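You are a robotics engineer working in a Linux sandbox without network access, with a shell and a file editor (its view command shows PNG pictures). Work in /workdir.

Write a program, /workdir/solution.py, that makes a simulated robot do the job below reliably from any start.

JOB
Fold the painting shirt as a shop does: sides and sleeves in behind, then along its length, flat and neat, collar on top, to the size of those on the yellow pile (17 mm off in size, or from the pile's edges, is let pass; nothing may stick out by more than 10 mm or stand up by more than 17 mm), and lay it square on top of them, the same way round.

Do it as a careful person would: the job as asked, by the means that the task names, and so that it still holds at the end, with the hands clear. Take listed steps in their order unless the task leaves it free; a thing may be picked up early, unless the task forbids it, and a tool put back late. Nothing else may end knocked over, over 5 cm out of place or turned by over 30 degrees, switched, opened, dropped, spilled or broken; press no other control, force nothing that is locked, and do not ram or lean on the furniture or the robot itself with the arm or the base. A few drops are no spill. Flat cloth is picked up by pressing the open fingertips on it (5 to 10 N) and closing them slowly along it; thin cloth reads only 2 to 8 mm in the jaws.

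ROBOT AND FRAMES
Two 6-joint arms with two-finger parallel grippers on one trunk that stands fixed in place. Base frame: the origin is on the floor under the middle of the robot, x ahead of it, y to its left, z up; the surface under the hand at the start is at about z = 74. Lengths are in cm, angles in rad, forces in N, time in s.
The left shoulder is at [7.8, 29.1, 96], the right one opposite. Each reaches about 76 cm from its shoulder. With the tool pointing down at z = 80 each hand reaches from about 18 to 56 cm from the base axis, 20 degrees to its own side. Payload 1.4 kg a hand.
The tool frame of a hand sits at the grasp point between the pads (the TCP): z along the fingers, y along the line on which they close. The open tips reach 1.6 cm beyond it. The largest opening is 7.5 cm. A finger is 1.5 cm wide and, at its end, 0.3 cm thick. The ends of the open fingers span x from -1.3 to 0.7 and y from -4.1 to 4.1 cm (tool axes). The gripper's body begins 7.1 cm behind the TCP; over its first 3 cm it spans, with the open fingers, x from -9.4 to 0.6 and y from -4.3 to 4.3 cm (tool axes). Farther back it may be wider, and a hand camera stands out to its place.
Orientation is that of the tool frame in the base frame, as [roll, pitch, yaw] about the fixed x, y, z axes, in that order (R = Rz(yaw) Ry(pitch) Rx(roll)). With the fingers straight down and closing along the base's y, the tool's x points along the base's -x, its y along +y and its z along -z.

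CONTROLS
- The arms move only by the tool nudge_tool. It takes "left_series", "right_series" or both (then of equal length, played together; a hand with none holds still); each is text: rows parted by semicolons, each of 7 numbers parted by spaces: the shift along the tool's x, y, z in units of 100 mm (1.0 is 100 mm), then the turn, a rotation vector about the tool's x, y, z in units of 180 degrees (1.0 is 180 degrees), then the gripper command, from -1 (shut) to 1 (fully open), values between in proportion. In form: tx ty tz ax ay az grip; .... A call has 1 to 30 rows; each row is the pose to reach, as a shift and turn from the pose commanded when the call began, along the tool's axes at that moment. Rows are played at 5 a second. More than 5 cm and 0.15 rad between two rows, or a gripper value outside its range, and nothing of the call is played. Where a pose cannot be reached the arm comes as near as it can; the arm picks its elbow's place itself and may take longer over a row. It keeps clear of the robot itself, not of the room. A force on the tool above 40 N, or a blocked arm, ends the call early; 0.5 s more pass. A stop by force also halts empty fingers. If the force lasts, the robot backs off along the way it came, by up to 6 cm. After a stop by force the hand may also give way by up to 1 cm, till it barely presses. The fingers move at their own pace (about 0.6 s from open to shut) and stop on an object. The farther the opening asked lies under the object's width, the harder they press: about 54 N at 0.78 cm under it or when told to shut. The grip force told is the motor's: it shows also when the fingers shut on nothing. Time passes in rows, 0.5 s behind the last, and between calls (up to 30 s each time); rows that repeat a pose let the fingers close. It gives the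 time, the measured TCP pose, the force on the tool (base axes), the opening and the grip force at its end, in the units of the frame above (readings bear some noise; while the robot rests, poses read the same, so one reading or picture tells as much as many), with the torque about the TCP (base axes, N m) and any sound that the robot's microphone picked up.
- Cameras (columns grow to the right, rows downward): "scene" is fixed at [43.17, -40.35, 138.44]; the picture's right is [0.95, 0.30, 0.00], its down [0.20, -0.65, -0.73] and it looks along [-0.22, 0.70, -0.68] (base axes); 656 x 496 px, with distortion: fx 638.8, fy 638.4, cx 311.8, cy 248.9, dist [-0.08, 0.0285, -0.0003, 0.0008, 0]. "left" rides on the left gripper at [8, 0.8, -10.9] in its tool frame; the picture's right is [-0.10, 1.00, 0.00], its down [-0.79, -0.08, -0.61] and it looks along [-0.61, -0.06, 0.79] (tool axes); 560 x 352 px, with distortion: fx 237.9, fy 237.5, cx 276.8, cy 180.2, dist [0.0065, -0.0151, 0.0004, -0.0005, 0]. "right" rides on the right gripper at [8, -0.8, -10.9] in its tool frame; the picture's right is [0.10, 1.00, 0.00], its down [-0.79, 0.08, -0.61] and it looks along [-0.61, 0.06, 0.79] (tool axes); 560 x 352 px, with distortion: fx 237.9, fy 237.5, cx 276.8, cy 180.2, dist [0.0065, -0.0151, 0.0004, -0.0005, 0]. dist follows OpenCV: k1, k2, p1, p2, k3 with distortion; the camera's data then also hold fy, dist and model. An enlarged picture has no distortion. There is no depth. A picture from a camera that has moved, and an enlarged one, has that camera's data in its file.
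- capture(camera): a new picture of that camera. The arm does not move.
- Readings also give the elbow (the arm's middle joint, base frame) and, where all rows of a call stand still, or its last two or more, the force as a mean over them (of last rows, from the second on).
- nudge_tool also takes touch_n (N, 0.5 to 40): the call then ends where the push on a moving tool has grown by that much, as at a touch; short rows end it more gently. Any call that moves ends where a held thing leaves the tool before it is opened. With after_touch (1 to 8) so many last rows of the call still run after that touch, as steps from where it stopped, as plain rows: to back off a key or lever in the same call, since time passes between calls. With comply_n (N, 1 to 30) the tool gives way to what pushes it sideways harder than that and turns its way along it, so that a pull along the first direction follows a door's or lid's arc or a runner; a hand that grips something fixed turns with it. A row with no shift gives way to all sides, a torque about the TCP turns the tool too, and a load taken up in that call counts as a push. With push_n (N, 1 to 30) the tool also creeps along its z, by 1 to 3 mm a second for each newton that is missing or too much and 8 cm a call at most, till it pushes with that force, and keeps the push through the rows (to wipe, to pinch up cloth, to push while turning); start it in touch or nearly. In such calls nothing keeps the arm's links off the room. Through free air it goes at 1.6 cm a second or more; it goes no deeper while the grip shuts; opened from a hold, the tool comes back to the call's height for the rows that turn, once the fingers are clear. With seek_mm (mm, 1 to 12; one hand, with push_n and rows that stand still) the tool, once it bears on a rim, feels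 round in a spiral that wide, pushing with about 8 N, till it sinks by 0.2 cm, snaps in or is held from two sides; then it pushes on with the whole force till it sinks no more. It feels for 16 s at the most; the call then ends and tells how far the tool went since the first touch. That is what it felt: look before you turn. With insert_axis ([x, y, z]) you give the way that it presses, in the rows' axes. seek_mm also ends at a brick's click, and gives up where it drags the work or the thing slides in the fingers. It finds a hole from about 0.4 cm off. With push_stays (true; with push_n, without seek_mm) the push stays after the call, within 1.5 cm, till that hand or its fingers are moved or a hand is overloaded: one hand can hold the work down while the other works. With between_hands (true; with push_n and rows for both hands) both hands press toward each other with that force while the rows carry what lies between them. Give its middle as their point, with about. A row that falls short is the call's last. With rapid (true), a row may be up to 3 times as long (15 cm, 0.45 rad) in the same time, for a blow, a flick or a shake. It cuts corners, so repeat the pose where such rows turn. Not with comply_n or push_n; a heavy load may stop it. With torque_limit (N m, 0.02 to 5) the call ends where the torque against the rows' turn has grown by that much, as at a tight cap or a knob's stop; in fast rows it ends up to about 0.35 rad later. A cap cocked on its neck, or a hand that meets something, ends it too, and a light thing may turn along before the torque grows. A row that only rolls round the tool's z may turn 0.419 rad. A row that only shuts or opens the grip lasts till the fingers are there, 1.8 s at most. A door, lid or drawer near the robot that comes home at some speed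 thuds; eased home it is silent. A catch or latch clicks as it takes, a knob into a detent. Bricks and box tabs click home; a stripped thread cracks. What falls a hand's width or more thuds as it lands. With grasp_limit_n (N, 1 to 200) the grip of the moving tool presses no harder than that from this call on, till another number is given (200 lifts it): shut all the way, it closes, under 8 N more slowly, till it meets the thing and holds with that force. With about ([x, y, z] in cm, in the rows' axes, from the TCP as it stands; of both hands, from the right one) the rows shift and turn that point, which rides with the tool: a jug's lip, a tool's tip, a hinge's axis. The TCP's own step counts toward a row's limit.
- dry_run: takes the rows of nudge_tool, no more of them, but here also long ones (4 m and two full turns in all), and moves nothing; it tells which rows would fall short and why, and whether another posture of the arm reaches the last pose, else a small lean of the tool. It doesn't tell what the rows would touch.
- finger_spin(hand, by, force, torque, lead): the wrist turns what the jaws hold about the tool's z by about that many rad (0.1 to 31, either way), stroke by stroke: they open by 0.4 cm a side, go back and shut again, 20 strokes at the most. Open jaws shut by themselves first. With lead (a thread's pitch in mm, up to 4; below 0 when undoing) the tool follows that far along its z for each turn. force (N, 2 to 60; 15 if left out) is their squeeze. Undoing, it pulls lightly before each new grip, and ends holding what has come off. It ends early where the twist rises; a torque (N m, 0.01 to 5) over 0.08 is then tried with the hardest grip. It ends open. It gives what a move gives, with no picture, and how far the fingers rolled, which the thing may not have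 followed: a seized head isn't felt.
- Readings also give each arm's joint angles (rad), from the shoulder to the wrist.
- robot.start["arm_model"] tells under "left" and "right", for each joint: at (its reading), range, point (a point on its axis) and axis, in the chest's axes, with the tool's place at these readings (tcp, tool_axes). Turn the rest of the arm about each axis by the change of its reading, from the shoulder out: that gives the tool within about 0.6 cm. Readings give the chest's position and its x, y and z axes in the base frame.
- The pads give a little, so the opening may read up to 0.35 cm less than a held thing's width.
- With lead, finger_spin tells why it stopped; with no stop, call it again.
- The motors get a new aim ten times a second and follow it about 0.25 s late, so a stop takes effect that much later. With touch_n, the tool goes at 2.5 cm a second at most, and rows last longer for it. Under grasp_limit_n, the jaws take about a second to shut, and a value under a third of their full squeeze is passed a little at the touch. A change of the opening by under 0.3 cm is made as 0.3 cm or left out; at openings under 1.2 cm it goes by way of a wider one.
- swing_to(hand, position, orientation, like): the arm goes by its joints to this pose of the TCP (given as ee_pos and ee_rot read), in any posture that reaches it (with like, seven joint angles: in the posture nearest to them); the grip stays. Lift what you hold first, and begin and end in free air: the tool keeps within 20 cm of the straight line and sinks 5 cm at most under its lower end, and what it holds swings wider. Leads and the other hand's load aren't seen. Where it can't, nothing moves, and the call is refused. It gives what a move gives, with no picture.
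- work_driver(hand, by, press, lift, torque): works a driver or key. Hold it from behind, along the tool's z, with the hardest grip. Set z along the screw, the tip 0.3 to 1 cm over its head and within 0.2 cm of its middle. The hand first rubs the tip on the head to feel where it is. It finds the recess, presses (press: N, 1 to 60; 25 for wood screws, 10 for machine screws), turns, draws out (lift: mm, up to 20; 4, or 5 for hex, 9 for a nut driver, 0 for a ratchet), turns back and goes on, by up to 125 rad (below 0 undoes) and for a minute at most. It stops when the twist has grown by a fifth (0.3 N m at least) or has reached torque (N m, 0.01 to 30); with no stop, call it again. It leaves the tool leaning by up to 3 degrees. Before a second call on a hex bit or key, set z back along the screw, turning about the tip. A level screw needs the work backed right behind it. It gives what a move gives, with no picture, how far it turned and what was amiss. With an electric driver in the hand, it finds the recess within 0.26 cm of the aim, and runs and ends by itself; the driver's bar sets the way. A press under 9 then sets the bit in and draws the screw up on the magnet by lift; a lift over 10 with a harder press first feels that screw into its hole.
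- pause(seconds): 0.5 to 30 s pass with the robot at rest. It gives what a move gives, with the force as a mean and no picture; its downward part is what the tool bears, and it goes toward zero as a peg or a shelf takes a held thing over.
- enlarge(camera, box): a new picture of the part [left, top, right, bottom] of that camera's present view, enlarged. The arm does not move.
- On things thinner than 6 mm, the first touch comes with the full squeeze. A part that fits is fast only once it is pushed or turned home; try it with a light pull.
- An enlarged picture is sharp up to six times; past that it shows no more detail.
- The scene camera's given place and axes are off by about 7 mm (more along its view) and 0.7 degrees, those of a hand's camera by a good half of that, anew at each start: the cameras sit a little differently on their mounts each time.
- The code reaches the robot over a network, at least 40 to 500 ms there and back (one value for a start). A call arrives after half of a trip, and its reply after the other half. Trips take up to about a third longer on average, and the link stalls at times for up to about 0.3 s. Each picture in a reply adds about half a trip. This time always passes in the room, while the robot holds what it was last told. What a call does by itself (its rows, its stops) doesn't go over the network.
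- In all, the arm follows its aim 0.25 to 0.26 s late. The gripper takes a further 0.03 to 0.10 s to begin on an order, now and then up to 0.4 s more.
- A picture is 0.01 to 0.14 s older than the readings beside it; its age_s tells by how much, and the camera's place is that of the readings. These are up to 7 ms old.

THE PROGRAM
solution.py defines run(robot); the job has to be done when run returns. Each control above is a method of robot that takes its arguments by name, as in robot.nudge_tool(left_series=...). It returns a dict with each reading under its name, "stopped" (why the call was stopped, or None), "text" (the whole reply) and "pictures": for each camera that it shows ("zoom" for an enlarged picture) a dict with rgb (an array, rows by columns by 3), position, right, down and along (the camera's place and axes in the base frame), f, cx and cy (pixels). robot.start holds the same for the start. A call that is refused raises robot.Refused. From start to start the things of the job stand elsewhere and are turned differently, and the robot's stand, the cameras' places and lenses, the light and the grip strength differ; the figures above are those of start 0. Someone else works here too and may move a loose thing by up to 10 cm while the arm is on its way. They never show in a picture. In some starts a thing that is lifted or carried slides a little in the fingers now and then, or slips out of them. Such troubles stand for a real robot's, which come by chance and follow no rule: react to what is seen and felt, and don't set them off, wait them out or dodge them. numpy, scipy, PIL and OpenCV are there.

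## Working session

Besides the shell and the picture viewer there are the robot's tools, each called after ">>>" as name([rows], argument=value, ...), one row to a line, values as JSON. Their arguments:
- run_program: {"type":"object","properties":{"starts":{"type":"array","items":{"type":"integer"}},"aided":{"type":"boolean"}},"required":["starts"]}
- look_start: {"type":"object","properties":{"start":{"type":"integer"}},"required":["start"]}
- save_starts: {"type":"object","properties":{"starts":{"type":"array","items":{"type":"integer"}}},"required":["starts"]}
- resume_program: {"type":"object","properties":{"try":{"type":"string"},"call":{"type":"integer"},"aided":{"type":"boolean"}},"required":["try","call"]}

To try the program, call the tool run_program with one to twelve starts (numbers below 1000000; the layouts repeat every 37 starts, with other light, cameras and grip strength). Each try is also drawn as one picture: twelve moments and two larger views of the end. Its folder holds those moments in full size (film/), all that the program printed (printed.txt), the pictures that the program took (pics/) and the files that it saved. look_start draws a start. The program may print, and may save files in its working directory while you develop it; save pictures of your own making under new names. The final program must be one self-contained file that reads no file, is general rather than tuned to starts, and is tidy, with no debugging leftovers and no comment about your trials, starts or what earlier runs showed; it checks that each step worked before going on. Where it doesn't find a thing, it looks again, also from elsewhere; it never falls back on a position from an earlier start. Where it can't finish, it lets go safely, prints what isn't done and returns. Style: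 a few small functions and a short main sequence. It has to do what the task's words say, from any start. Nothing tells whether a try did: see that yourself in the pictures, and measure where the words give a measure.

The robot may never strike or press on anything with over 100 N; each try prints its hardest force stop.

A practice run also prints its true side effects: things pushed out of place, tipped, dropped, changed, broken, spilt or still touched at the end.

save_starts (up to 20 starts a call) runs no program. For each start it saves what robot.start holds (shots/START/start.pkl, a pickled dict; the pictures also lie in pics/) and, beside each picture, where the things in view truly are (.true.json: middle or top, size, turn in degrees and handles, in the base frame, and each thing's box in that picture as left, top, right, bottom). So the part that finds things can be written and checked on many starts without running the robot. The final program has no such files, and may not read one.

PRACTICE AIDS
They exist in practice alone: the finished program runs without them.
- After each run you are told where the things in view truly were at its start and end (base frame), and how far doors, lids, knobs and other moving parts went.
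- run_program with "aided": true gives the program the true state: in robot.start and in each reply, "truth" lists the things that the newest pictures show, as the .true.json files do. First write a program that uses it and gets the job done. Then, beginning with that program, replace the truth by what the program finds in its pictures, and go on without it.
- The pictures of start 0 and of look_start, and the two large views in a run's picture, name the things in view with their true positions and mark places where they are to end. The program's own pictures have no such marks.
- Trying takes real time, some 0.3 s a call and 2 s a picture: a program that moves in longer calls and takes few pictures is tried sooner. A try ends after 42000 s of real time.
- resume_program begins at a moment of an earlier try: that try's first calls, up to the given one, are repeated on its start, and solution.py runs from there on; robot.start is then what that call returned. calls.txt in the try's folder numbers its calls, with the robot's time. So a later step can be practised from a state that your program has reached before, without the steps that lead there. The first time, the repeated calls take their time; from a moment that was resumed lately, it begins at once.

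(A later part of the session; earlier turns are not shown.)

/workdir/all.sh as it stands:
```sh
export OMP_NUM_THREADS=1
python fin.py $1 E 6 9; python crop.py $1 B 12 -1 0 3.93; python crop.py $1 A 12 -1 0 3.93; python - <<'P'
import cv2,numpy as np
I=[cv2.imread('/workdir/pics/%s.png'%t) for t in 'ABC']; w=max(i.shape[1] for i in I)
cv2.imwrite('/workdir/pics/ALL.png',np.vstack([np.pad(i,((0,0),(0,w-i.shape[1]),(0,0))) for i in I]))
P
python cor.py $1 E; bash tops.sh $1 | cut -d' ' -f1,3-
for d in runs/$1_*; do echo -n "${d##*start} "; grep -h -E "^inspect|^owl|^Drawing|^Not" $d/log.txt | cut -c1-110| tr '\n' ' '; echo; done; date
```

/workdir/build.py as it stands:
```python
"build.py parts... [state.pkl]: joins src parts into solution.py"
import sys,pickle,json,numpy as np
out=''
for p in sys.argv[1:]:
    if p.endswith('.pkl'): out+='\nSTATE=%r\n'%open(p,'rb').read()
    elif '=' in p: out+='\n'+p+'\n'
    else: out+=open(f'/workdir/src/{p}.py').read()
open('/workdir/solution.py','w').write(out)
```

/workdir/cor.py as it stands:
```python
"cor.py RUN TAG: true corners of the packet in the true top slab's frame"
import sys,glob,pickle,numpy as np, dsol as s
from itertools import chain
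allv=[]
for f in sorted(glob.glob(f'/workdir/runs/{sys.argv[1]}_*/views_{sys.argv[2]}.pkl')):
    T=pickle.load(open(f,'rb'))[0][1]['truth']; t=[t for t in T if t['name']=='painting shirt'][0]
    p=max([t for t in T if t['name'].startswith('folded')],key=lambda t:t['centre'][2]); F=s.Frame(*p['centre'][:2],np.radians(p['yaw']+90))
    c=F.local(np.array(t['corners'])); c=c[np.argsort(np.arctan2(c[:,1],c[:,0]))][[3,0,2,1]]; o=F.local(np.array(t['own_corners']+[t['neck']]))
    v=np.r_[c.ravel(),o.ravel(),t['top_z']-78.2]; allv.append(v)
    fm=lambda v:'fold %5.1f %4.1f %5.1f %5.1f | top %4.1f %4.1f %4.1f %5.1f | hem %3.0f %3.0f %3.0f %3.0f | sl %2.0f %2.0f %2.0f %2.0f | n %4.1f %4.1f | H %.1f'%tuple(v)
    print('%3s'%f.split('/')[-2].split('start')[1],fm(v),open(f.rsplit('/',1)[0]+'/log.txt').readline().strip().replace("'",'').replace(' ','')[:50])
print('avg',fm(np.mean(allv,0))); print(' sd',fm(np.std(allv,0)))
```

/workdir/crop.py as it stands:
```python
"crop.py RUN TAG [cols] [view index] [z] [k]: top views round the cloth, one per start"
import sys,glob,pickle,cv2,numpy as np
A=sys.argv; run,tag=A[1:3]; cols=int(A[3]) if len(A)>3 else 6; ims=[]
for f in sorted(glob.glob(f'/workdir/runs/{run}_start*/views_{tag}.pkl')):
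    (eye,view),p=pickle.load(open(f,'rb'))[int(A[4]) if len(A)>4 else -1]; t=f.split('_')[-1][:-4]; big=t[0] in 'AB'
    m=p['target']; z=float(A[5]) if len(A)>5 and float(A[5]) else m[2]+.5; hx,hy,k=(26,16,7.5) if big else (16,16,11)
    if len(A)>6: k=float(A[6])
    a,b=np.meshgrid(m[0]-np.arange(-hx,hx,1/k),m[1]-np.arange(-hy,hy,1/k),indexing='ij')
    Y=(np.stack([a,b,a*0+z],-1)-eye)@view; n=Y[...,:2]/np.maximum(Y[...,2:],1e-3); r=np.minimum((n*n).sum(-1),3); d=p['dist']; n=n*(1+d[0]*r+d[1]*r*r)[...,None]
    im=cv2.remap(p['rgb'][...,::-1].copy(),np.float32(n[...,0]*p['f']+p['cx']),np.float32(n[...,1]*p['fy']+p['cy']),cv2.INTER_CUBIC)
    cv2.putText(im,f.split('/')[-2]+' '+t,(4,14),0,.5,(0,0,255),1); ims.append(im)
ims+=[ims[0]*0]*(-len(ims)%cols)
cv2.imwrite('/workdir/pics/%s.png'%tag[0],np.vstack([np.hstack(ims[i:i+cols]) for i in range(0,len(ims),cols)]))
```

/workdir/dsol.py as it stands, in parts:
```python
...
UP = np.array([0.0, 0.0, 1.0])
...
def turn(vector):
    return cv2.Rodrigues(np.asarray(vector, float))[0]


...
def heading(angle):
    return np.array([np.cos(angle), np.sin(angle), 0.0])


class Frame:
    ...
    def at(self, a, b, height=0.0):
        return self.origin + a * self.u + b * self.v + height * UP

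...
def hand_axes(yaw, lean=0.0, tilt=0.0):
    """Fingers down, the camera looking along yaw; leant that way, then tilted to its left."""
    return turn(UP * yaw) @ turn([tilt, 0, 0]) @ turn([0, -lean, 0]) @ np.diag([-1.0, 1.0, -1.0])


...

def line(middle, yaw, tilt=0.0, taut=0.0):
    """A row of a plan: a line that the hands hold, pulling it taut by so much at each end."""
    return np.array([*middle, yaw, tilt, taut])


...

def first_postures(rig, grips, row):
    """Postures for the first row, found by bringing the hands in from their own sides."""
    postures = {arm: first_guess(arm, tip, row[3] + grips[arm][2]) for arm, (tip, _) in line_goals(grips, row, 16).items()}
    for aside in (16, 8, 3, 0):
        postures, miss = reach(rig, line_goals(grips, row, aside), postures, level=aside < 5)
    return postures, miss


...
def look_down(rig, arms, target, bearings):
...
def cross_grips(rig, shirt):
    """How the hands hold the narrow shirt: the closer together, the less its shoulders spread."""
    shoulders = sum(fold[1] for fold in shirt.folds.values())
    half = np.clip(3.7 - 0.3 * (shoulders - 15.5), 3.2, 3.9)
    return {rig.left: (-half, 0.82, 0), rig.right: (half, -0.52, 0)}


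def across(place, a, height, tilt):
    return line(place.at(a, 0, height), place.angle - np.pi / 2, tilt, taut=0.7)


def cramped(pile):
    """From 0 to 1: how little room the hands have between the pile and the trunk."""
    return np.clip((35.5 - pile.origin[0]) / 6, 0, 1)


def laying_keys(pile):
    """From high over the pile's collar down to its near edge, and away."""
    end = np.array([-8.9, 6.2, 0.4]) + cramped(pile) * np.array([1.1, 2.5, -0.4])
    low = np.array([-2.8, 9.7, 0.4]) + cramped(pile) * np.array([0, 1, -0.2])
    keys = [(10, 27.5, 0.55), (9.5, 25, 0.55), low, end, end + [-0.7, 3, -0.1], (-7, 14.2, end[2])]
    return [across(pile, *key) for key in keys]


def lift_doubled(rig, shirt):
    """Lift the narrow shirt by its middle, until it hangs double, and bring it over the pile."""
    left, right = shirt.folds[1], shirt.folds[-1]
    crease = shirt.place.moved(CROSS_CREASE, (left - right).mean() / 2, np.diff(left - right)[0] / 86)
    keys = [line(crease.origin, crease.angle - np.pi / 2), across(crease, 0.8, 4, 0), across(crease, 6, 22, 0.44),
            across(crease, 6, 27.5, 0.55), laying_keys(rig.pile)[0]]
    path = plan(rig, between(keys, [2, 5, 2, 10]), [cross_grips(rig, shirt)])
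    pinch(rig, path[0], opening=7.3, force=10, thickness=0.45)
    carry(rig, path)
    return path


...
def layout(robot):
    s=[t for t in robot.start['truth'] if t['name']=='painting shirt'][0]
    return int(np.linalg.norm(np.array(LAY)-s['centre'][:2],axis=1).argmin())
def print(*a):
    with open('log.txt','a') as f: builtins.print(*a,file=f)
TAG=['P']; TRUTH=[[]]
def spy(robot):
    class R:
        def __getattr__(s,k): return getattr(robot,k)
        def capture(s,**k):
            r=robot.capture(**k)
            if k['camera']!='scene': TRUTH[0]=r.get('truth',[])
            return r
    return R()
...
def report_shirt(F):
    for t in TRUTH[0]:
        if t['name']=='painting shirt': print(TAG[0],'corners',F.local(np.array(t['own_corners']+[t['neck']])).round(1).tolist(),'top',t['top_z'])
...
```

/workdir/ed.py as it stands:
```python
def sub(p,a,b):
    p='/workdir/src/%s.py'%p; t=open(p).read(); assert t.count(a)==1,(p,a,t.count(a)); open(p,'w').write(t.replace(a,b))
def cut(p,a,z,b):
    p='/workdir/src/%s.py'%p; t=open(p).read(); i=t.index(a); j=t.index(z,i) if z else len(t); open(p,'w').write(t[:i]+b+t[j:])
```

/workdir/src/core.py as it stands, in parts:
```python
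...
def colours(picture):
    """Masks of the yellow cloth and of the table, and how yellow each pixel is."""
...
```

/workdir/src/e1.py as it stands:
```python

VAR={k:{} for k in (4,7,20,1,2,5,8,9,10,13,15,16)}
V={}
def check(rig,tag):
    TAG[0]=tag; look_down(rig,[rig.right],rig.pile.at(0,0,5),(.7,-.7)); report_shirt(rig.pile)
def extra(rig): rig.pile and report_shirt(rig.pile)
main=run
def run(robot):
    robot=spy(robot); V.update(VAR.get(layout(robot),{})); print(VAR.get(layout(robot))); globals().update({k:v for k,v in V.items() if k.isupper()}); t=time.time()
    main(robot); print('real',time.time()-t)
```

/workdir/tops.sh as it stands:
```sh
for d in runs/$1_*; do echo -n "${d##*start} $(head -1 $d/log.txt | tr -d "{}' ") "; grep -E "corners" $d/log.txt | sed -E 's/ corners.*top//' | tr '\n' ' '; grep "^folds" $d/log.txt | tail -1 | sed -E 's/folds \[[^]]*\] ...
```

View /workdir/pics/T.png

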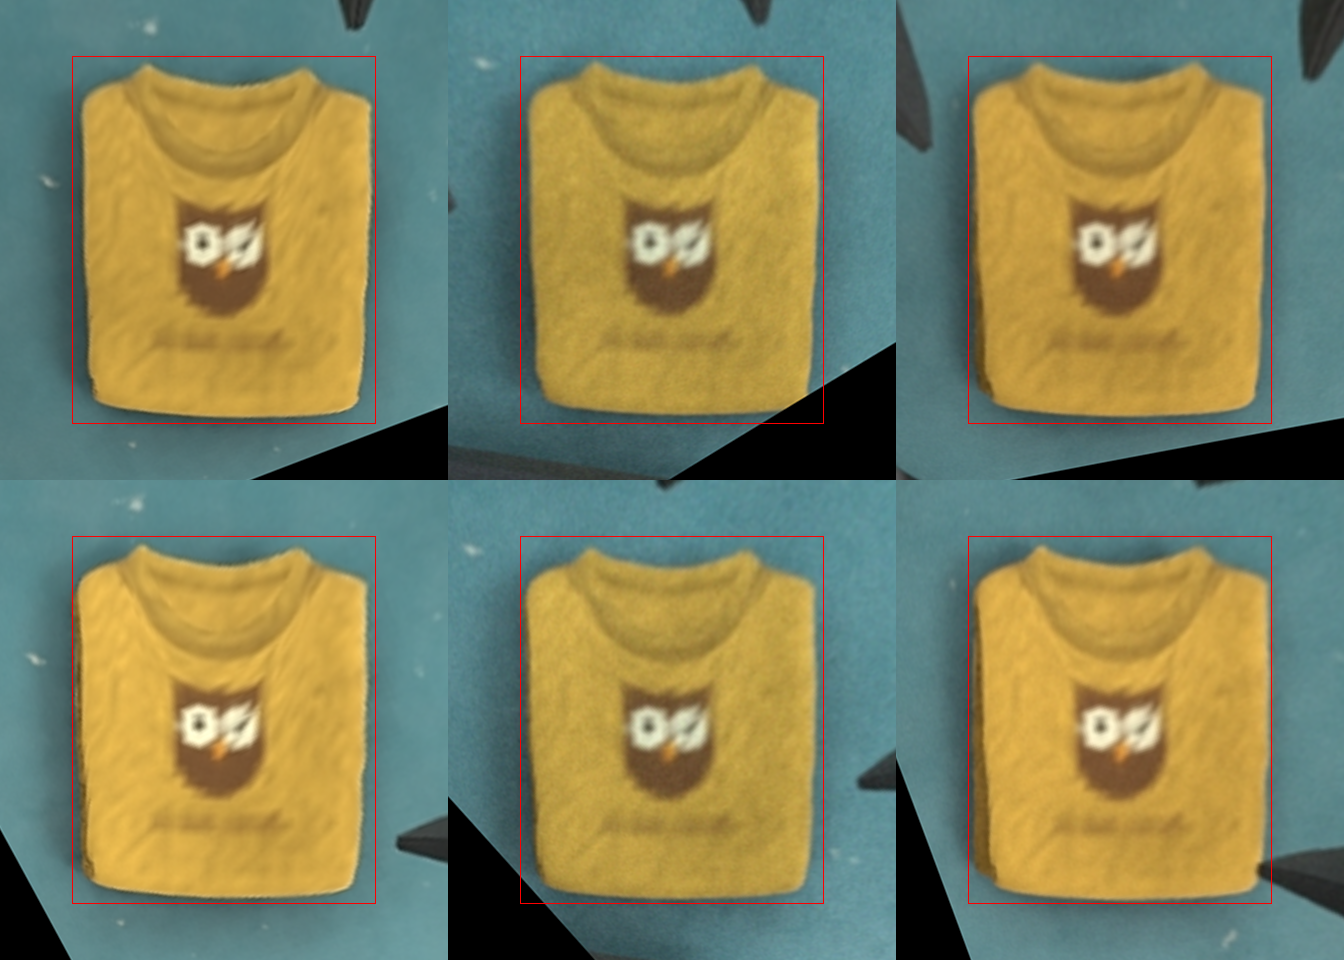

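```bash
cd /workdir && mkdir -p old/v8 && cp src/*.py old/v8/ && python - <<'P'
from ed import *
cut('plan',"def line(middle","def first_postures",'''def line(middle, yaw, tilt=0.0, taut=0.0, splay=0.0):
    """A row of a plan: a line that the hands hold, each pulling it taut and leaning away by so much."""
    return np.array([*middle, yaw, tilt, taut, splay])


def line_goals(grips, row, aside=0.0):
    """Poses of the hands that hold the line at {arm: (offset from its middle, lean, roll)}."""
    *middle, yaw, tilt, taut, splay = row
    return {arm: (middle + (offset + np.sign(offset) * taut) * heading(yaw) + [0, aside * arm.side, 0],
                  hand_axes(yaw, lean + np.sign(lean) * splay, tilt) @ turn(UP * roll))
            for arm, (offset, lean, roll) in grips.items()}


''')
cut('job',"def across(","def cramped",'''def across(place, a, height, *hold):
    return line(place.at(a, 0, height), place.angle - np.pi / 2, *hold)


''')
sub('job',"""    return [across(pile, *key) for key in keys]""","""    return [across(pile, *key, *V['hang' if i < 3 else 'end']) for i, key in enumerate(keys)]""")
sub('job',"""across(crease, 0.8, 4, 0), across(crease, 6, 22, 0.44),
            across(crease, 6, 27.5, 0.55),""","""across(crease, 0.8, 4, 0, V['hang'][0]), across(crease, 6, 22, 0.44, *V['hang']),
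            across(crease, 6, 27.5, 0.55, *V['hang']),""")
sub('job',"""    return {rig.left: (-half""","""    half = V['cg']  #DEBUG
    return {rig.left: (-half""")
open('src/e1.py','w').write('''
V={}
BASE=dict(cg=3.85,hang=(.7,0),end=(.7,0))
A_=dict(hang=(.7,.14),end=(.7,-.08)); B_=dict(hang=(-.3,.03),end=(.7,-.08)); C_=dict(hang=(.2,.22),end=(1,-.1))
VAR={27:A_,35:B_,19:C_,26:A_,32:B_,30:C_,15:A_,11:B_,21:C_,36:A_,8:B_,18:C_}
def check(rig,tag):
    TAG[0]=tag; look_down(rig,[rig.right],rig.pile.at(0,0,5),(.7,-.7)); report_shirt(rig.pile)
def extra(rig): rig.pile and report_shirt(rig.pile)
def put_pile_back(*a): pass
main=run
def run(robot):
    robot=spy(robot); V.update(BASE); V.update(VAR.get(layout(robot),{})); print(VAR.get(layout(robot))); globals().update({k:v for k,v in V.items() if k.isupper()}); t=time.time()
    main(robot); print('real',time.time()-t)
''')
P
cat > dbuild.sh <<'P'
python build.py core plan see job main dbg e1 && cp solution.py dsol.py
P
bash dbuild.sh; OMP_NUM_THREADS=1 python mock.py | sed 's/|.*push to/ .. push/' ; python -c "
import dsol; print([370+k for k in dsol.VAR])"
```

```text
 27 1.0/1.5@22 g3  .. push (39.6 -31.1 11) | 0.0/0.0@0 | 0.0/0.3@16 g7 | 0.6/0.6@0 g5 | 0.0/0.0@14 | 
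 35 1.2/1.5@6 g4  .. push (41.5 -25.0 7) | 0.0/0.0@18 | 0.2/0.3@16 g7 | 0.6/0.6@0 g5 | 0.0/0.0@14 | 
 19 1.2/1.7@23 g2  .. push (38.8 -30.3 5) | 0.3/0.3@0 | 0.0/0.3@16 g7 | 0.6/0.6@0 g5 | 0.0/0.0@14 | 
 26 1.3/1.5@6 g3  .. push (31.2 -33.8 4) | 0.0/0.0@0 | 0.0/0.3@12 g7 | 0.6/0.6@0 g5 | 0.0/0.3@7 | 
 32 1.0/1.3@22 g4  .. push (37.0 -29.4 6) | 0.0/0.0@0 | 0.2/0.3@16 g7 | 0.6/0.6@0 g5 | 0.0/0.0@14 | 
 30 1.3/1.4@6 g3  .. push (34.7 -31.1 -1) | 0.0/0.0@0 | 0.0/0.3@12 g7 | 0.6/0.6@0 g5 | 0.0/0.0@14 | 
 15 1.2/1.4@6 g4  .. push (36.8 -30.0 9) | 0.0/0.0@0 | 0.0/0.3@16 g7 | 0.6/0.6@0 g5 | 0.0/0.0@14 | 
 11 1.4/1.9@21 g3  .. push (49.0 -21.6 9) | 0.3/0.3@0 | 0.3/0.3@0 g7 | 0.6/0.6@0 g5 | 0.1/0.2@11 | 
 21 1.0/1.3@6 g4  .. push (39.2 -28.4 13) | 0.2/0.2@0 | 0.0/0.3@16 g7 | 0.6/0.6@0 g5 | 0.0/0.0@14 | 
 36 1.6/2.0@2 g2  .. push (40.4 -26.7 16) | 0.4/0.4@0 | 0.0/0.3@16 g7 | 0.6/0.6@0 g5 | 0.0/0.0@14 | 
 8 0.3/1.2@8 g4  .. push (38.8 -26.4 9) | 0.0/0.0@0 | 0.2/0.3@16 g7 | 0.6/0.6@0 g5 | 0.0/0.0@14 | 
 18 1.4/1.9@23 g2  .. push (46.5 -22.8 5) | 0.0/0.0@0 | 0.0/0.3@16 g7 | 0.6/0.6@0 g5 | 0.0/0.1@11 | [397, 405, 389, 396, 402, 400, 385, 381, 391, 406, 378, 388]
```

>>> run_program(starts=[397,405,389,396,402,400,385,381,391,406,378,388], aided=true)

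```text
start 397: the program ran to its end; ended at 272 s after 180 calls; force stops 0; side effects: sh pile was pushed out of place; picture: runs/035_start397/film.png
truly, at the start (base frame, cm): painting shirt middle [46.9, 2.2, 74.2], its own corners (two of the hem, then the upper outer ends) [[22.5, 17.0, 74.2], [25.2, -16.2, 74.2], [60.4, -22.0, 74.3], [56.3, 28.3, 74.3]], the middle of its top edge [67.1, 3.9, 74.2], 100% lying open; folded painting shirt middle [39.0, -41.1, 77.1], turned -93.0 degrees; folded painting shirt middle [40.0, -41.1, 75.0], turned -96.0 degrees
truly, at the end (base frame, cm): painting shirt middle [43.8, 8.1, 74.8], its own corners (two of the hem, then the upper outer ends) [[21.4, 3.8, 74.2], [22.0, 5.1, 74.9], [54.3, 13.0, 74.5], [56.4, 1.3, 74.5]], the middle of its top edge [63.0, 11.4, 74.2], 43% lying open; folded painting shirt middle [37.7, -32.4, 77.1], turned -76.0 degrees; folded painting shirt middle [38.6, -31.4, 75.0], turned -77.0 degrees

start 405: the program ran to its end; ended at 224 s after 149 calls; force stops 0; side effects: sh pile was pushed out of place; picture: runs/035_start405/film.png
truly, at the start (base frame, cm): painting shirt middle [52.8, 6.2, 74.2], its own corners (two of the hem, then the upper outer ends) [[26.0, 15.8, 74.2], [35.1, -16.2, 74.2], [70.7, -15.0, 74.3], [56.9, 33.6, 74.3]], the middle of its top edge [72.3, 11.7, 74.2], 100% lying open; folded painting shirt middle [39.8, -34.8, 77.1], turned -102.0 degrees; folded painting shirt middle [40.8, -35.0, 75.0], turned -105.0 degrees
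truly, at the end (base frame, cm): painting shirt middle [39.7, -28.4, 79.4], its own corners (two of the hem, then the upper outer ends) [[48.8, -23.1, 78.5], [47.6, -26.6, 79.1], [43.4, -22.1, 79.6], [46.9, -31.8, 79.1]], the middle of its top edge [50.8, -27.1, 78.3], 26% lying open; folded painting shirt middle [41.0, -28.7, 77.1], turned -86.0 degrees; folded painting shirt middle [42.1, -28.2, 75.0], turned -87.0 degrees

start 389: the program ran to its end; ended at 254 s after 151 calls; force stops 0; side effects: sh pile was pushed out of place; picture: runs/035_start389/film.png
truly, at the start (base frame, cm): painting shirt middle [50.9, 6.9, 74.2], its own corners (two of the hem, then the upper outer ends) [[25.8, 20.3, 74.2], [30.2, -12.7, 74.2], [65.6, -16.6, 74.3], [58.9, 33.4, 74.3]], the middle of its top edge [71.0, 9.6, 74.2], 100% lying open; folded painting shirt middle [40.7, -43.8, 77.1], turned -68.0 degrees; folded painting shirt middle [41.5, -43.0, 75.0], turned -71.0 degrees
truly, at the end (base frame, cm): painting shirt middle [35.8, -32.3, 79.4], its own corners (two of the hem, then the upper outer ends) [[44.5, -30.2, 78.5], [43.7, -31.8, 78.5], [39.2, -27.6, 79.8], [41.2, -34.6, 79.5]], the middle of its top edge [47.5, -32.9, 78.3], 26% lying open; folded painting shirt middle [37.3, -31.9, 77.1], turned -87.0 degrees; folded painting shirt middle [38.6, -31.3, 75.0], turned -87.0 degrees

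start 396: the program ran to its end; ended at 281 s after 166 calls; force stops 0; side effects: sh pile was pushed out of place; picture: runs/035_start396/film.png
truly, at the start (base frame, cm): painting shirt middle [43.3, 2.0, 74.2], its own corners (two of the hem, then the upper outer ends) [[21.4, 20.2, 74.2], [19.1, -13.0, 74.2], [53.0, -24.0, 74.3], [56.5, 26.3, 74.3]], the middle of its top edge [63.5, 0.5, 74.2], 100% lying open; folded painting shirt middle [31.2, -41.9, 77.1], turned -75.0 degrees; folded painting shirt middle [32.2, -40.7, 75.0], turned -78.0 degrees
truly, at the end (base frame, cm): painting shirt middle [29.1, -32.7, 79.4], its own corners (two of the hem, then the upper outer ends) [[38.3, -31.2, 78.7], [38.3, -35.2, 78.6], [32.5, -26.3, 80.0], [34.7, -37.3, 80.2]], the middle of its top edge [40.9, -32.5, 78.3], 26% lying open; folded painting shirt middle [29.9, -32.5, 77.1], turned -84.0 degrees; folded painting shirt middle [31.1, -31.7, 75.0], turned -84.0 degrees

start 402: the program ran to its end; ended at 258 s after 156 calls; force stops 0; side effects: sh pile was pushed out of place; picture: runs/035_start402/film.png
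truly, at the start (base frame, cm): painting shirt middle [45.7, 1.2, 74.2], its own corners (two of the hem, then the upper outer ends) [[19.7, 13.0, 74.2], [26.3, -19.7, 74.2], [61.9, -21.2, 74.3], [51.9, 28.2, 74.2]], the middle of its top edge [65.6, 5.2, 74.2], 100% lying open; folded painting shirt middle [33.0, -45.5, 77.1], turned -117.0 degrees; folded painting shirt middle [33.8, -45.1, 75.0], turned -119.0 degrees
truly, at the end (base frame, cm): painting shirt middle [36.2, -30.6, 79.4], its own corners (two of the hem, then the upper outer ends) [[45.6, -27.3, 78.3], [45.6, -32.1, 78.6], [39.3, -23.7, 80.4], [43.2, -31.2, 79.7]], the middle of its top edge [47.1, -31.1, 78.3], 27% lying open; folded painting shirt middle [37.3, -30.6, 77.1], turned -89.0 degrees; folded painting shirt middle [38.5, -30.2, 75.0], turned -89.0 degrees

start 400: the program ran to its end; ended at 266 s after 165 calls; force stops 0; side effects: sh pile was pushed out of place; picture: runs/035_start400/film.png
truly, at the start (base frame, cm): painting shirt middle [43.3, -2.7, 74.2], its own corners (two of the hem, then the upper outer ends) [[20.9, 14.9, 74.2], [19.5, -18.4, 74.2], [53.7, -28.4, 74.3], [55.8, 22.0, 74.3]], the middle of its top edge [63.6, -3.6, 74.2], 100% lying open; folded painting shirt middle [33.6, -38.9, 77.1], turned -84.0 degrees; folded painting shirt middle [34.8, -38.1, 75.0], turned -86.0 degrees
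truly, at the end (base frame, cm): painting shirt middle [31.4, -33.1, 79.4], its own corners (two of the hem, then the upper outer ends) [[39.8, -31.3, 78.5], [40.3, -31.9, 79.2], [33.9, -28.3, 79.5], [36.7, -38.9, 79.0]], the middle of its top edge [42.7, -31.9, 78.3], 25% lying open; folded painting shirt middle [33.0, -32.6, 77.1], turned -82.0 degrees; folded painting shirt middle [34.1, -31.6, 75.0], turned -82.0 degrees

start 385: the program ran to its end; ended at 233 s after 158 calls; force stops 0; side effects: sh pile was pushed out of place; picture: runs/035_start385/film.png
truly, at the start (base frame, cm): painting shirt middle [46.0, -1.4, 74.2], its own corners (two of the hem, then the upper outer ends) [[21.8, 13.6, 74.2], [24.1, -19.6, 74.2], [59.2, -25.7, 74.3], [55.7, 24.6, 74.3]], the middle of its top edge [66.2, 0.1, 74.2], 100% lying open; folded painting shirt middle [46.9, -48.3, 77.1], turned -115.0 degrees; folded painting shirt middle [47.8, -47.8, 75.0], turned -118.0 degrees
truly, at the end (base frame, cm): painting shirt middle [49.3, -22.4, 79.2], its own corners (two of the hem, then the upper outer ends) [[57.4, -16.3, 79.4], [58.2, -25.0, 78.5], [53.8, -16.5, 79.6], [54.4, -27.3, 79.1]], the middle of its top edge [60.9, -20.9, 78.3], 28% lying open; folded painting shirt middle [50.6, -22.0, 77.1], turned -82.0 degrees; folded painting shirt middle [51.6, -21.0, 75.0], turned -82.0 degrees

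start 381: the program ran to its end; ended at 245 s after 151 calls; force stops 0; side effects: sh pile was pushed out of place; picture: runs/035_start381/film.png
truly, at the start (base frame, cm): painting shirt middle [46.8, 12.1, 74.2], its own corners (two of the hem, then the upper outer ends) [[21.6, 25.5, 74.2], [26.1, -7.5, 74.2], [61.6, -11.4, 74.3], [54.8, 38.6, 74.3]], the middle of its top edge [66.9, 14.8, 74.2], 100% lying open; folded painting shirt middle [49.5, -32.7, 77.1], turned -78.0 degrees; folded painting shirt middle [50.6, -31.5, 75.0], turned -81.0 degrees
truly, at the end (base frame, cm): painting shirt middle [44.6, -21.4, 79.4], its own corners (two of the hem, then the upper outer ends) [[50.8, -12.0, 78.4], [53.8, -20.6, 78.6], [49.0, -15.6, 79.8], [49.5, -21.2, 79.7]], the middle of its top edge [55.7, -20.1, 78.3], 27% lying open; folded painting shirt middle [46.2, -21.2, 77.1], turned -76.0 degrees; folded painting shirt middle [47.3, -20.2, 75.0], turned -76.0 degrees

start 391: the program ran to its end; ended at 306 s after 150 calls; force stops 0; side effects: sh pile was pushed out of place; picture: runs/035_start391/film.png
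truly, at the start (base frame, cm): painting shirt middle [50.7, 8.5, 74.2], its own corners (two of the hem, then the upper outer ends) [[23.8, 18.1, 74.2], [33.0, -13.9, 74.2], [68.7, -12.6, 74.3], [54.7, 35.8, 74.2]], the middle of its top edge [70.2, 14.1, 74.2], 100% lying open; folded painting shirt middle [41.0, -35.5, 77.1], turned -60.0 degrees; folded painting shirt middle [41.6, -35.0, 75.0], turned -62.0 degrees
truly, at the end (base frame, cm): painting shirt middle [35.4, -27.2, 79.4], its own corners (two of the hem, then the upper outer ends) [[43.1, -21.6, 78.7], [43.0, -25.5, 79.6], [38.1, -24.3, 79.7], [39.1, -23.2, 79.5]], the middle of its top edge [46.9, -25.6, 78.3], 27% lying open; folded painting shirt middle [36.7, -27.6, 77.1], turned -77.0 degrees; folded painting shirt middle [37.6, -26.6, 75.0], turned -78.0 degrees

start 406: the program ran to its end; ended at 257 s after 153 calls; force stops 0; side effects: sh pile was pushed out of place; picture: runs/035_start406/film.png
truly, at the start (base frame, cm): painting shirt middle [50.1, 7.1, 74.2], its own corners (two of the hem, then the upper outer ends) [[28.7, 26.0, 74.2], [25.4, -7.2, 74.2], [59.0, -19.1, 74.3], [63.9, 31.1, 74.3]], the middle of its top edge [70.3, 5.2, 74.2], 100% lying open; folded painting shirt middle [44.0, -39.5, 77.1], turned -64.0 degrees; folded painting shirt middle [44.7, -39.0, 75.0], turned -67.0 degrees
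truly, at the end (base frame, cm): painting shirt middle [39.3, -31.1, 79.3], its own corners (two of the hem, then the upper outer ends) [[47.0, -26.4, 78.8], [47.4, -30.1, 78.9], [41.6, -25.0, 79.8], [46.2, -34.7, 79.6]], the middle of its top edge [50.1, -28.9, 78.3], 27% lying open; folded painting shirt middle [40.4, -31.0, 77.1], turned -77.0 degrees; folded painting shirt middle [41.5, -30.1, 75.0], turned -78.0 degrees

start 378: the program ran to its end; ended at 244 s after 154 calls; force stops 0; side effects: sh pile was pushed out of place; picture: runs/035_start378/film.png
truly, at the start (base frame, cm): painting shirt middle [47.2, 1.3, 74.2], its own corners (two of the hem, then the upper outer ends) [[19.1, 6.1, 74.2], [33.6, -23.8, 74.2], [68.5, -16.4, 74.3], [46.5, 29.0, 74.3]], the middle of its top edge [65.4, 10.1, 74.2], 100% lying open; folded painting shirt middle [34.0, -45.3, 77.1], turned -120.0 degrees; folded painting shirt middle [34.8, -45.0, 75.0], turned -123.0 degrees
truly, at the end (base frame, cm): painting shirt middle [37.1, -30.5, 79.4], its own corners (two of the hem, then the upper outer ends) [[46.8, -25.5, 78.5], [45.2, -30.9, 79.2], [39.0, -24.7, 79.8], [41.6, -34.1, 79.0]], the middle of its top edge [48.4, -29.4, 78.3], 26% lying open; folded painting shirt middle [38.5, -30.5, 77.1], turned -84.0 degrees; folded painting shirt middle [39.6, -29.8, 75.0], turned -84.0 degrees

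start 388: the program ran to its end; ended at 297 s after 151 calls; force stops 0; side effects: sh pile was pushed out of place; picture: runs/035_start388/film.png
truly, at the start (base frame, cm): painting shirt middle [52.3, 10.9, 74.2], its own corners (two of the hem, then the upper outer ends) [[27.7, 25.4, 74.2], [30.8, -7.8, 74.2], [66.0, -13.2, 74.3], [61.4, 37.0, 74.3]], the middle of its top edge [72.5, 12.7, 74.2], 100% lying open; folded painting shirt middle [45.1, -35.5, 77.1], turned -97.0 degrees; folded painting shirt middle [46.1, -35.8, 75.0], turned -99.0 degrees
truly, at the end (base frame, cm): painting shirt middle [44.8, -27.0, 79.5], its own corners (two of the hem, then the upper outer ends) [[51.6, -23.9, 78.6], [52.4, -28.3, 78.3], [49.3, -20.4, 80.2], [51.5, -29.2, 78.9]], the middle of its top edge [56.4, -27.4, 78.3], 27% lying open; folded painting shirt middle [45.7, -26.7, 77.1], turned -85.0 degrees; folded painting shirt middle [46.9, -26.1, 75.0], turned -85.0 degrees
```

```bash
cd /workdir && sed -n '/^B corners/,$p' runs/035_start397/log.txt | cut -c1-220; bash all.sh 035
```

```text
B corners [[0.3, -2.8], [1.1, -1.5], [34.0, 2.9], [34.9, -9.0], [42.5, 0.4]] top 76.6
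pile N (38.6 -41.4 -4) miss 0.15 err (-0.4 -0.3 -1) lower (1.0 0.1 -3)
push to (37.9 -31.4 12)
plan 1 0.0 0.0 0 0.0 gap False
changed 0
pz 1.0 1
pz 0.9 2
pz 0.9 2
pz 0.9 -0
pz 1.1 2
pz 13.6 -2
pile N (37.3 -32.7 14) miss 0.16 err (-0.5 -0.2 0) lower (1.1 0.8 -1)
N ends at 151.2
plan 1 0.1 0.3 14 0.3 gap 7.5
plan 1 0.6 0.6 0 0.1 gap 5.2
changed 696
Drawing back: something was moved
folds [20.6  6.8] 5.5 [1, -1] [5.3 7.8 8.3 7.8] eyes [32.9  0. ] [-1.3 -0.1  0.2  2.8]
pile L (37.3 -32.7 15) miss 0.15 err (-0.5 -0.2 1) lower (1.1 0.8 -1)
N ends at 186.1
plan 1 0.1 0.3 14 0.3 gap 7.5
plan 1 0.6 0.6 0 0.1 gap 5.2
changed 720
Drawing back: something was moved
folds [20.6  7.4] 4.6 [1, -1] [4.6 8.  9.  7.6] eyes [32.9  0. ] [-1.4 -0.2  0.2  2.6]
pile L (37.4 -32.8 14) miss 0.22 err (-0.4 -0.3 0) lower (1.1 0.8 -1)
N ends at 230.6
plan 1 0.1 0.3 14 0.3 gap 7.5
plan 1 0.6 0.6 0 0.1 gap 5.2
changed 658
Drawing back: something was moved
folds [20.6  7.5] 4.5 [1, -1] [4.8 8.  8.9 7.7] eyes [32.8 -0. ] [-1.4 -0.2  0.2  2.7]
pile L (37.3 -32.7 14) miss 0.12 err (-0.5 -0.2 0) lower (1.1 0.8 -1)
Not done: folding the shirt onto the pile; the shirt could not be laid on the pile.
L corners [[-6.4, 39.3], [-5.5, 40.4], [27.8, 40.1], [26.9, 28.2], [35.8, 36.4]] top 76.6
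real 875.1896438598633
378 fold -11.5  7.7 -11.4  -7.4 | top  7.8  9.8  9.9  -8.0 | hem   9   4   7  -1 | sl  1  6  3 -4 | n 10.0  0.1 | H 3.2 {hang:(-0.3,0.03),end:(0.7,-0.08)}
381 fold -11.4  7.7 -11.7  -8.4 | top  8.0  9.5  9.2  -8.4 | hem   7   8   8  -1 | sl  4  5  3 -1 | n  9.5 -1.2 | H 3.0 {hang:(-0.3,0.03),end:(0.7,-0.08)}
385 fold -11.0  7.8 -11.3  -8.1 | top  9.1  8.4  9.9  -9.4 | hem   8   5   7  -4 | sl  4  5  3 -6 | n 10.4 -0.3 | H 2.8 {hang:(0.7,0.14),end:(0.7,-0.08)}
388 fold -11.2  6.2 -10.4  -8.8 | top  8.7 10.4 10.8  -8.8 | hem   6   2   7  -2 | sl  4  6  6 -3 | n 10.6 -1.6 | H 3.4 {hang:(0.2,0.22),end:(1,-0.1)}
389 fold -11.1  7.6 -11.4  -8.6 | top  9.8  7.3 10.3  -8.6 | hem   7   1   6  -0 | sl  2  4  4 -3 | n 10.1 -1.5 | H 3.2 {hang:(0.2,0.22),end:(1,-0.1)}
391 fold -11.6  8.0 -11.3  -7.5 | top  8.7  9.6 10.5  -8.5 | hem   8   4   7   1 | sl  2  3  3  4 | n 10.4 -0.3 | H 3.3 {hang:(0.2,0.22),end:(1,-0.1)}
396 fold -10.2  8.3 -10.7  -7.8 | top  9.9  8.8  9.9  -9.0 | hem   8   0   8  -4 | sl  3  6  4 -5 | n 10.9 -1.1 | H 3.3 {hang:(0.7,0.14),end:(0.7,-0.08)}
400 fold -11.3  7.3 -11.1  -8.1 | top  8.7  8.4 10.4  -7.6 | hem   7   0   7  -0 | sl  1  4  3 -7 | n  9.7 -0.7 | H 3.2 {hang:(0.2,0.22),end:(1,-0.1)}
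402 fold -10.9  7.1 -10.4  -8.9 | top  7.0 10.5 10.1  -8.7 | hem   8   3   8  -2 | sl  2  7  6 -1 | n  9.8 -0.7 | H 3.1 {hang:(-0.3,0.03),end:(0.7,-0.08)}
405 fold -11.6  6.9 -10.1  -8.8 | top  7.2 10.4 10.5  -7.9 | hem   8   5   7   2 | sl  3  6  6 -4 | n  9.9  0.9 | H 3.3 {hang:(-0.3,0.03),end:(0.7,-0.08)}
406 fold -11.3  7.8 -10.5  -8.2 | top  8.6  9.7  9.6  -8.8 | hem   7   3   7  -1 | sl  3  6  5 -5 | n  9.9 -0.1 | H 2.9 {hang:(0.7,0.14),end:(0.7,-0.08)}
avg fold -11.2  7.5 -10.9  -8.3 | top  8.5  9.4 10.1  -8.5 | hem   8   3   7  -1 | sl  3  5  4 -3 | n 10.1 -0.6 | H 3.2
 sd fold   0.4  0.6   0.5   0.5 | top  0.9  1.0  0.4   0.5 | hem   1   2   1   2 | sl  1  1  1  3 | n  0.4  0.7 | H 0.2
378 A 76.1 B 76.6 C 82.5 E 81.4 [1, -1] [8.5 7.7 8.1 7.6]  left 0.90  right 0.65  
381 A 76.4 B 76.6 C 82.6 E 81.2 [1, -1] [8.8 8.8 9.2 7. ]  left 0.67  right 0.67  
385 A 75.9 B 76.6 C 82.0 E 81.0 [1, -1] [8.2 7.4 8.2 7.4]  left 0.65  right 0.65  
388 A 76.7 B 76.6 C 82.6 E 81.6 [1, -1] [7.7 7.8 9.4 7.2]  left 0.75  right 0.75  
389 A 76.8 B 76.7 C 82.4 E 81.4 [1, -1] [9.7 7.6 8.4 7.8]  left 0.66  right 0.78  
391 A 76.3 B 76.9 C 82.5 E 81.5 [1, -1] [8.5 8.7 8.1 6.2]  left 0.88  right 0.69  
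396 A 76.1 B 76.5 C 81.9 E 81.5 [1, -1] [8.7 7.7 7.7 7.5]  left 0.66  right 0.67  
397 A 76.4 B 76.6 L 76.6 [1, -1] [4.8 8.  8.9 7.7]  left 0.29  right 0.29  Not done: folding the shirt onto the pile; the shirt could not be laid on the pile. 
400 A 76.1 B 76.7 C 82.2 E 81.4 [1, -1] [9.3 7.2 6.9 7.8]  left 0.78  right 0.70  
402 A 76.2 B 76.3 C 82.0 E 81.3 [1, -1] [9.4 9.2 7.4 7.8]  left 0.68  right 0.84  
405 A 76.2 B 76.6 C 82.1 E 81.5 [1, -1] [8.1 7.8 8.3 7.6]  left 0.70  right 0.72  
406 A 76.5 B 76.6 C 82.5 E 81.1 [1, -1] [6.6 8.1 9.5 7.7]  left 0.80  right 0.90  
378 owl [-0.2  0.3  1.5] owl [-0.2  0.2  1.6] 
381 owl [-0.3  0.5  1.5] owl [-0.1 -0.6  1.7] 
385 owl [-0.1  0.1  1.5] owl [ 0.1 -0.6  1.4] 
388 owl [-0.2  0.   1.3] owl [-0.1 -0.8  1.5] 
389 owl [ 0.  -0.2  1.4] owl [ 1.1 -1.1  1.7] 
391 owl [0.  0.1 1.4] owl [-0.4 -0.6  1.6] 
396 owl [-0.2 -0.2  1.5] owl [ 0.7 -0.4  1.7] 
397 Drawing back: something was moved Drawing back: something was moved Drawing back: something was moved Not done: folding the shirt onto the pile; the shirt could not be laid on the pile. 
400 owl [-0.5  0.2  1.4] owl [0.5 0.1 1.6] 
402 owl [0.  0.2 1.6] owl [-0.8 -1.   1.4] 
405 owl [-0.4 -0.1  1.4] owl [-0.2 -0.1  1.6] 
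406 owl [-0.9  0.2  1.4] owl [-0.3  0.5  1.7] 
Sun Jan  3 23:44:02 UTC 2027
```

View /workdir/pics/ALL.png

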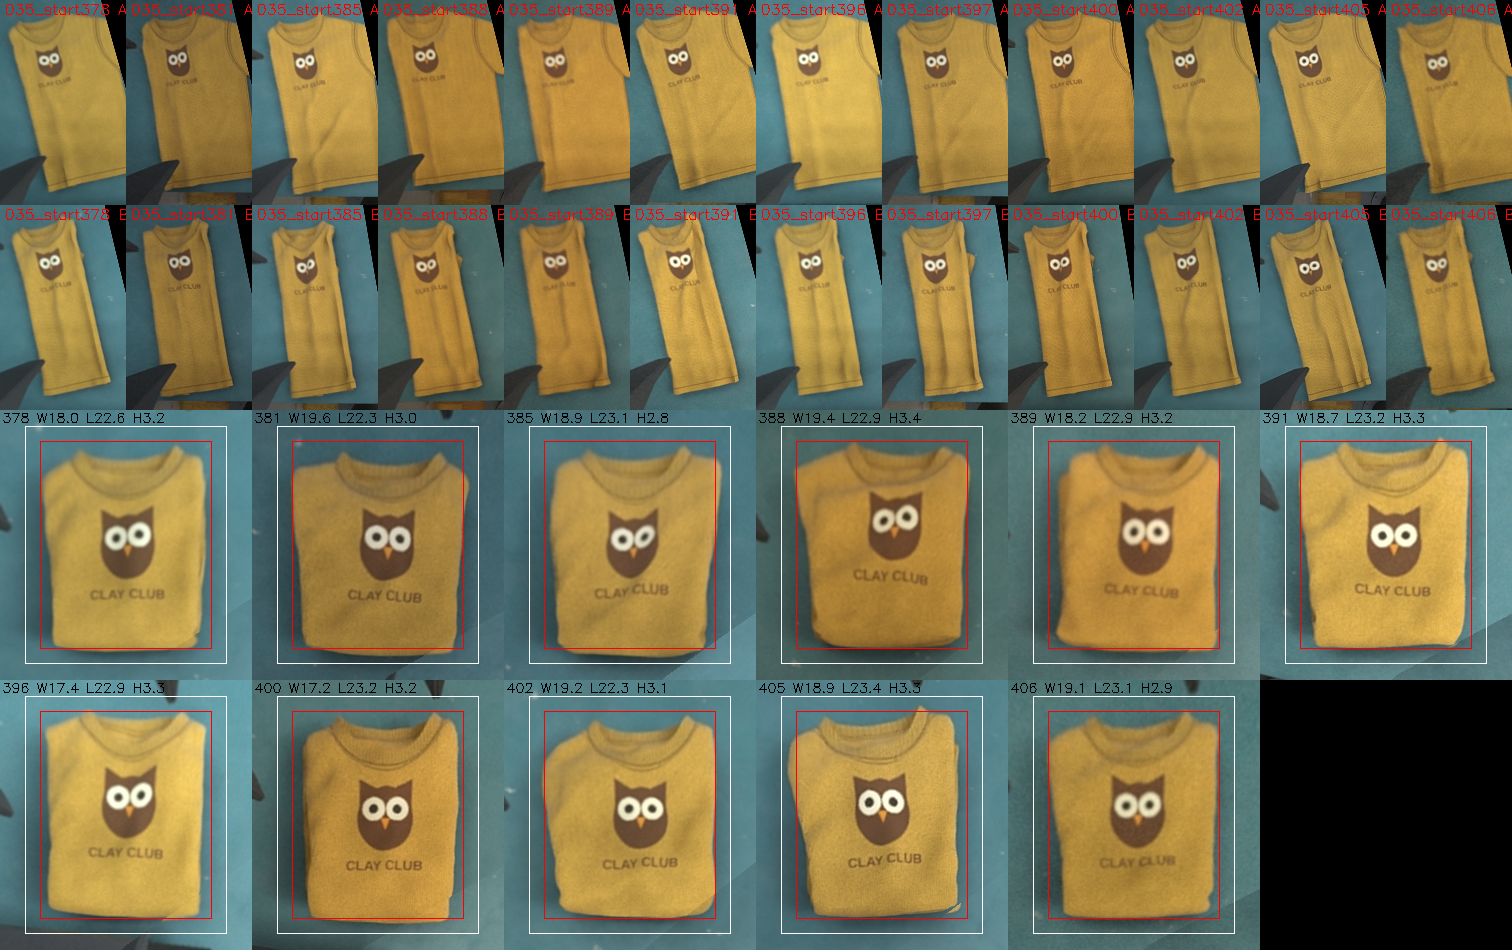

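```bash
cd /workdir && grep -h changed runs/03[0-5]_*/log.txt | sort -k2 -n | uniq -c | tail -15; grep folds runs/035_start397/log.txt; ls runs/035_start397/pics/*scene.png | tr '\n' ' ' | sed 's/runs.035_start397.pics.//g'; python - <<'P'
import glob,cv2,numpy as np,dsol as s
from scipy import ndimage as ndi
F=sorted(glob.glob('runs/035_start397/pics/*scene.png')); I=[cv2.imread(f) for f in F]; M=[s.colours(dict(rgb=i[...,::-1])) for i in I]
for i in range(len(F)-1):
    b=ndi.binary_erosion(M[i][0]&M[i+1][1],iterations=2); print(F[i][-13:],b.sum())
    if 600<b.sum()<800: j=i;B=b
o=I[j+1].copy(); o[B]=(0,0,255); cv2.imwrite('pics/T.png',np.hstack([I[j],I[j+1],o]))
P
```

```text
      3 changed 1
      1 changed 5
      2 changed 6
      1 changed 20
      1 changed 23
      1 changed 46
      1 changed 56
      1 changed 73
      1 changed 78
      1 changed 92
      1 changed 97
      1 changed 159
      1 changed 658
      1 changed 696
      1 changed 720
folds [20.5  9.3] 7.8 [1] [7.5 8.3] eyes [32.7 -0.1] [-1.  -0.4  0.1  3.2]
folds [20.8  6.5] 6.1 [1, -1] [5.6 7.8 8.  7.8] eyes [32.8  0. ] [-1.3 -0.1  0.1  2.9]
folds [20.6  6.8] 5.5 [1, -1] [5.3 7.8 8.3 7.8] eyes [32.9  0. ] [-1.3 -0.1  0.2  2.8]
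folds [20.6  7.4] 4.6 [1, -1] [4.6 8.  9.  7.6] eyes [32.9  0. ] [-1.4 -0.2  0.2  2.6]
folds [20.6  7.5] 4.5 [1, -1] [4.8 8.  8.9 7.7] eyes [32.8 -0. ] [-1.4 -0.2  0.2  2.7]
000_scene.png 053_scene.png 060_scene.png 079_scene.png 085_scene.png 103_scene.png 109_scene.png 113_scene.png 127_scene.png 133_scene.png 147_scene.png 153_scene.png 159_scene.png 173_scene.png 179_scene.png 185_scene.png 199_scene.png 205_scene.png 000_scene.png 0
053_scene.png 0
060_scene.png 19547
079_scene.png 0
085_scene.png 19754
103_scene.png 0
109_scene.png 0
113_scene.png 0
127_scene.png 696
133_scene.png 0
147_scene.png 0
153_scene.png 720
159_scene.png 0
173_scene.png 0
179_scene.png 658
185_scene.png 0
199_scene.png 0
```

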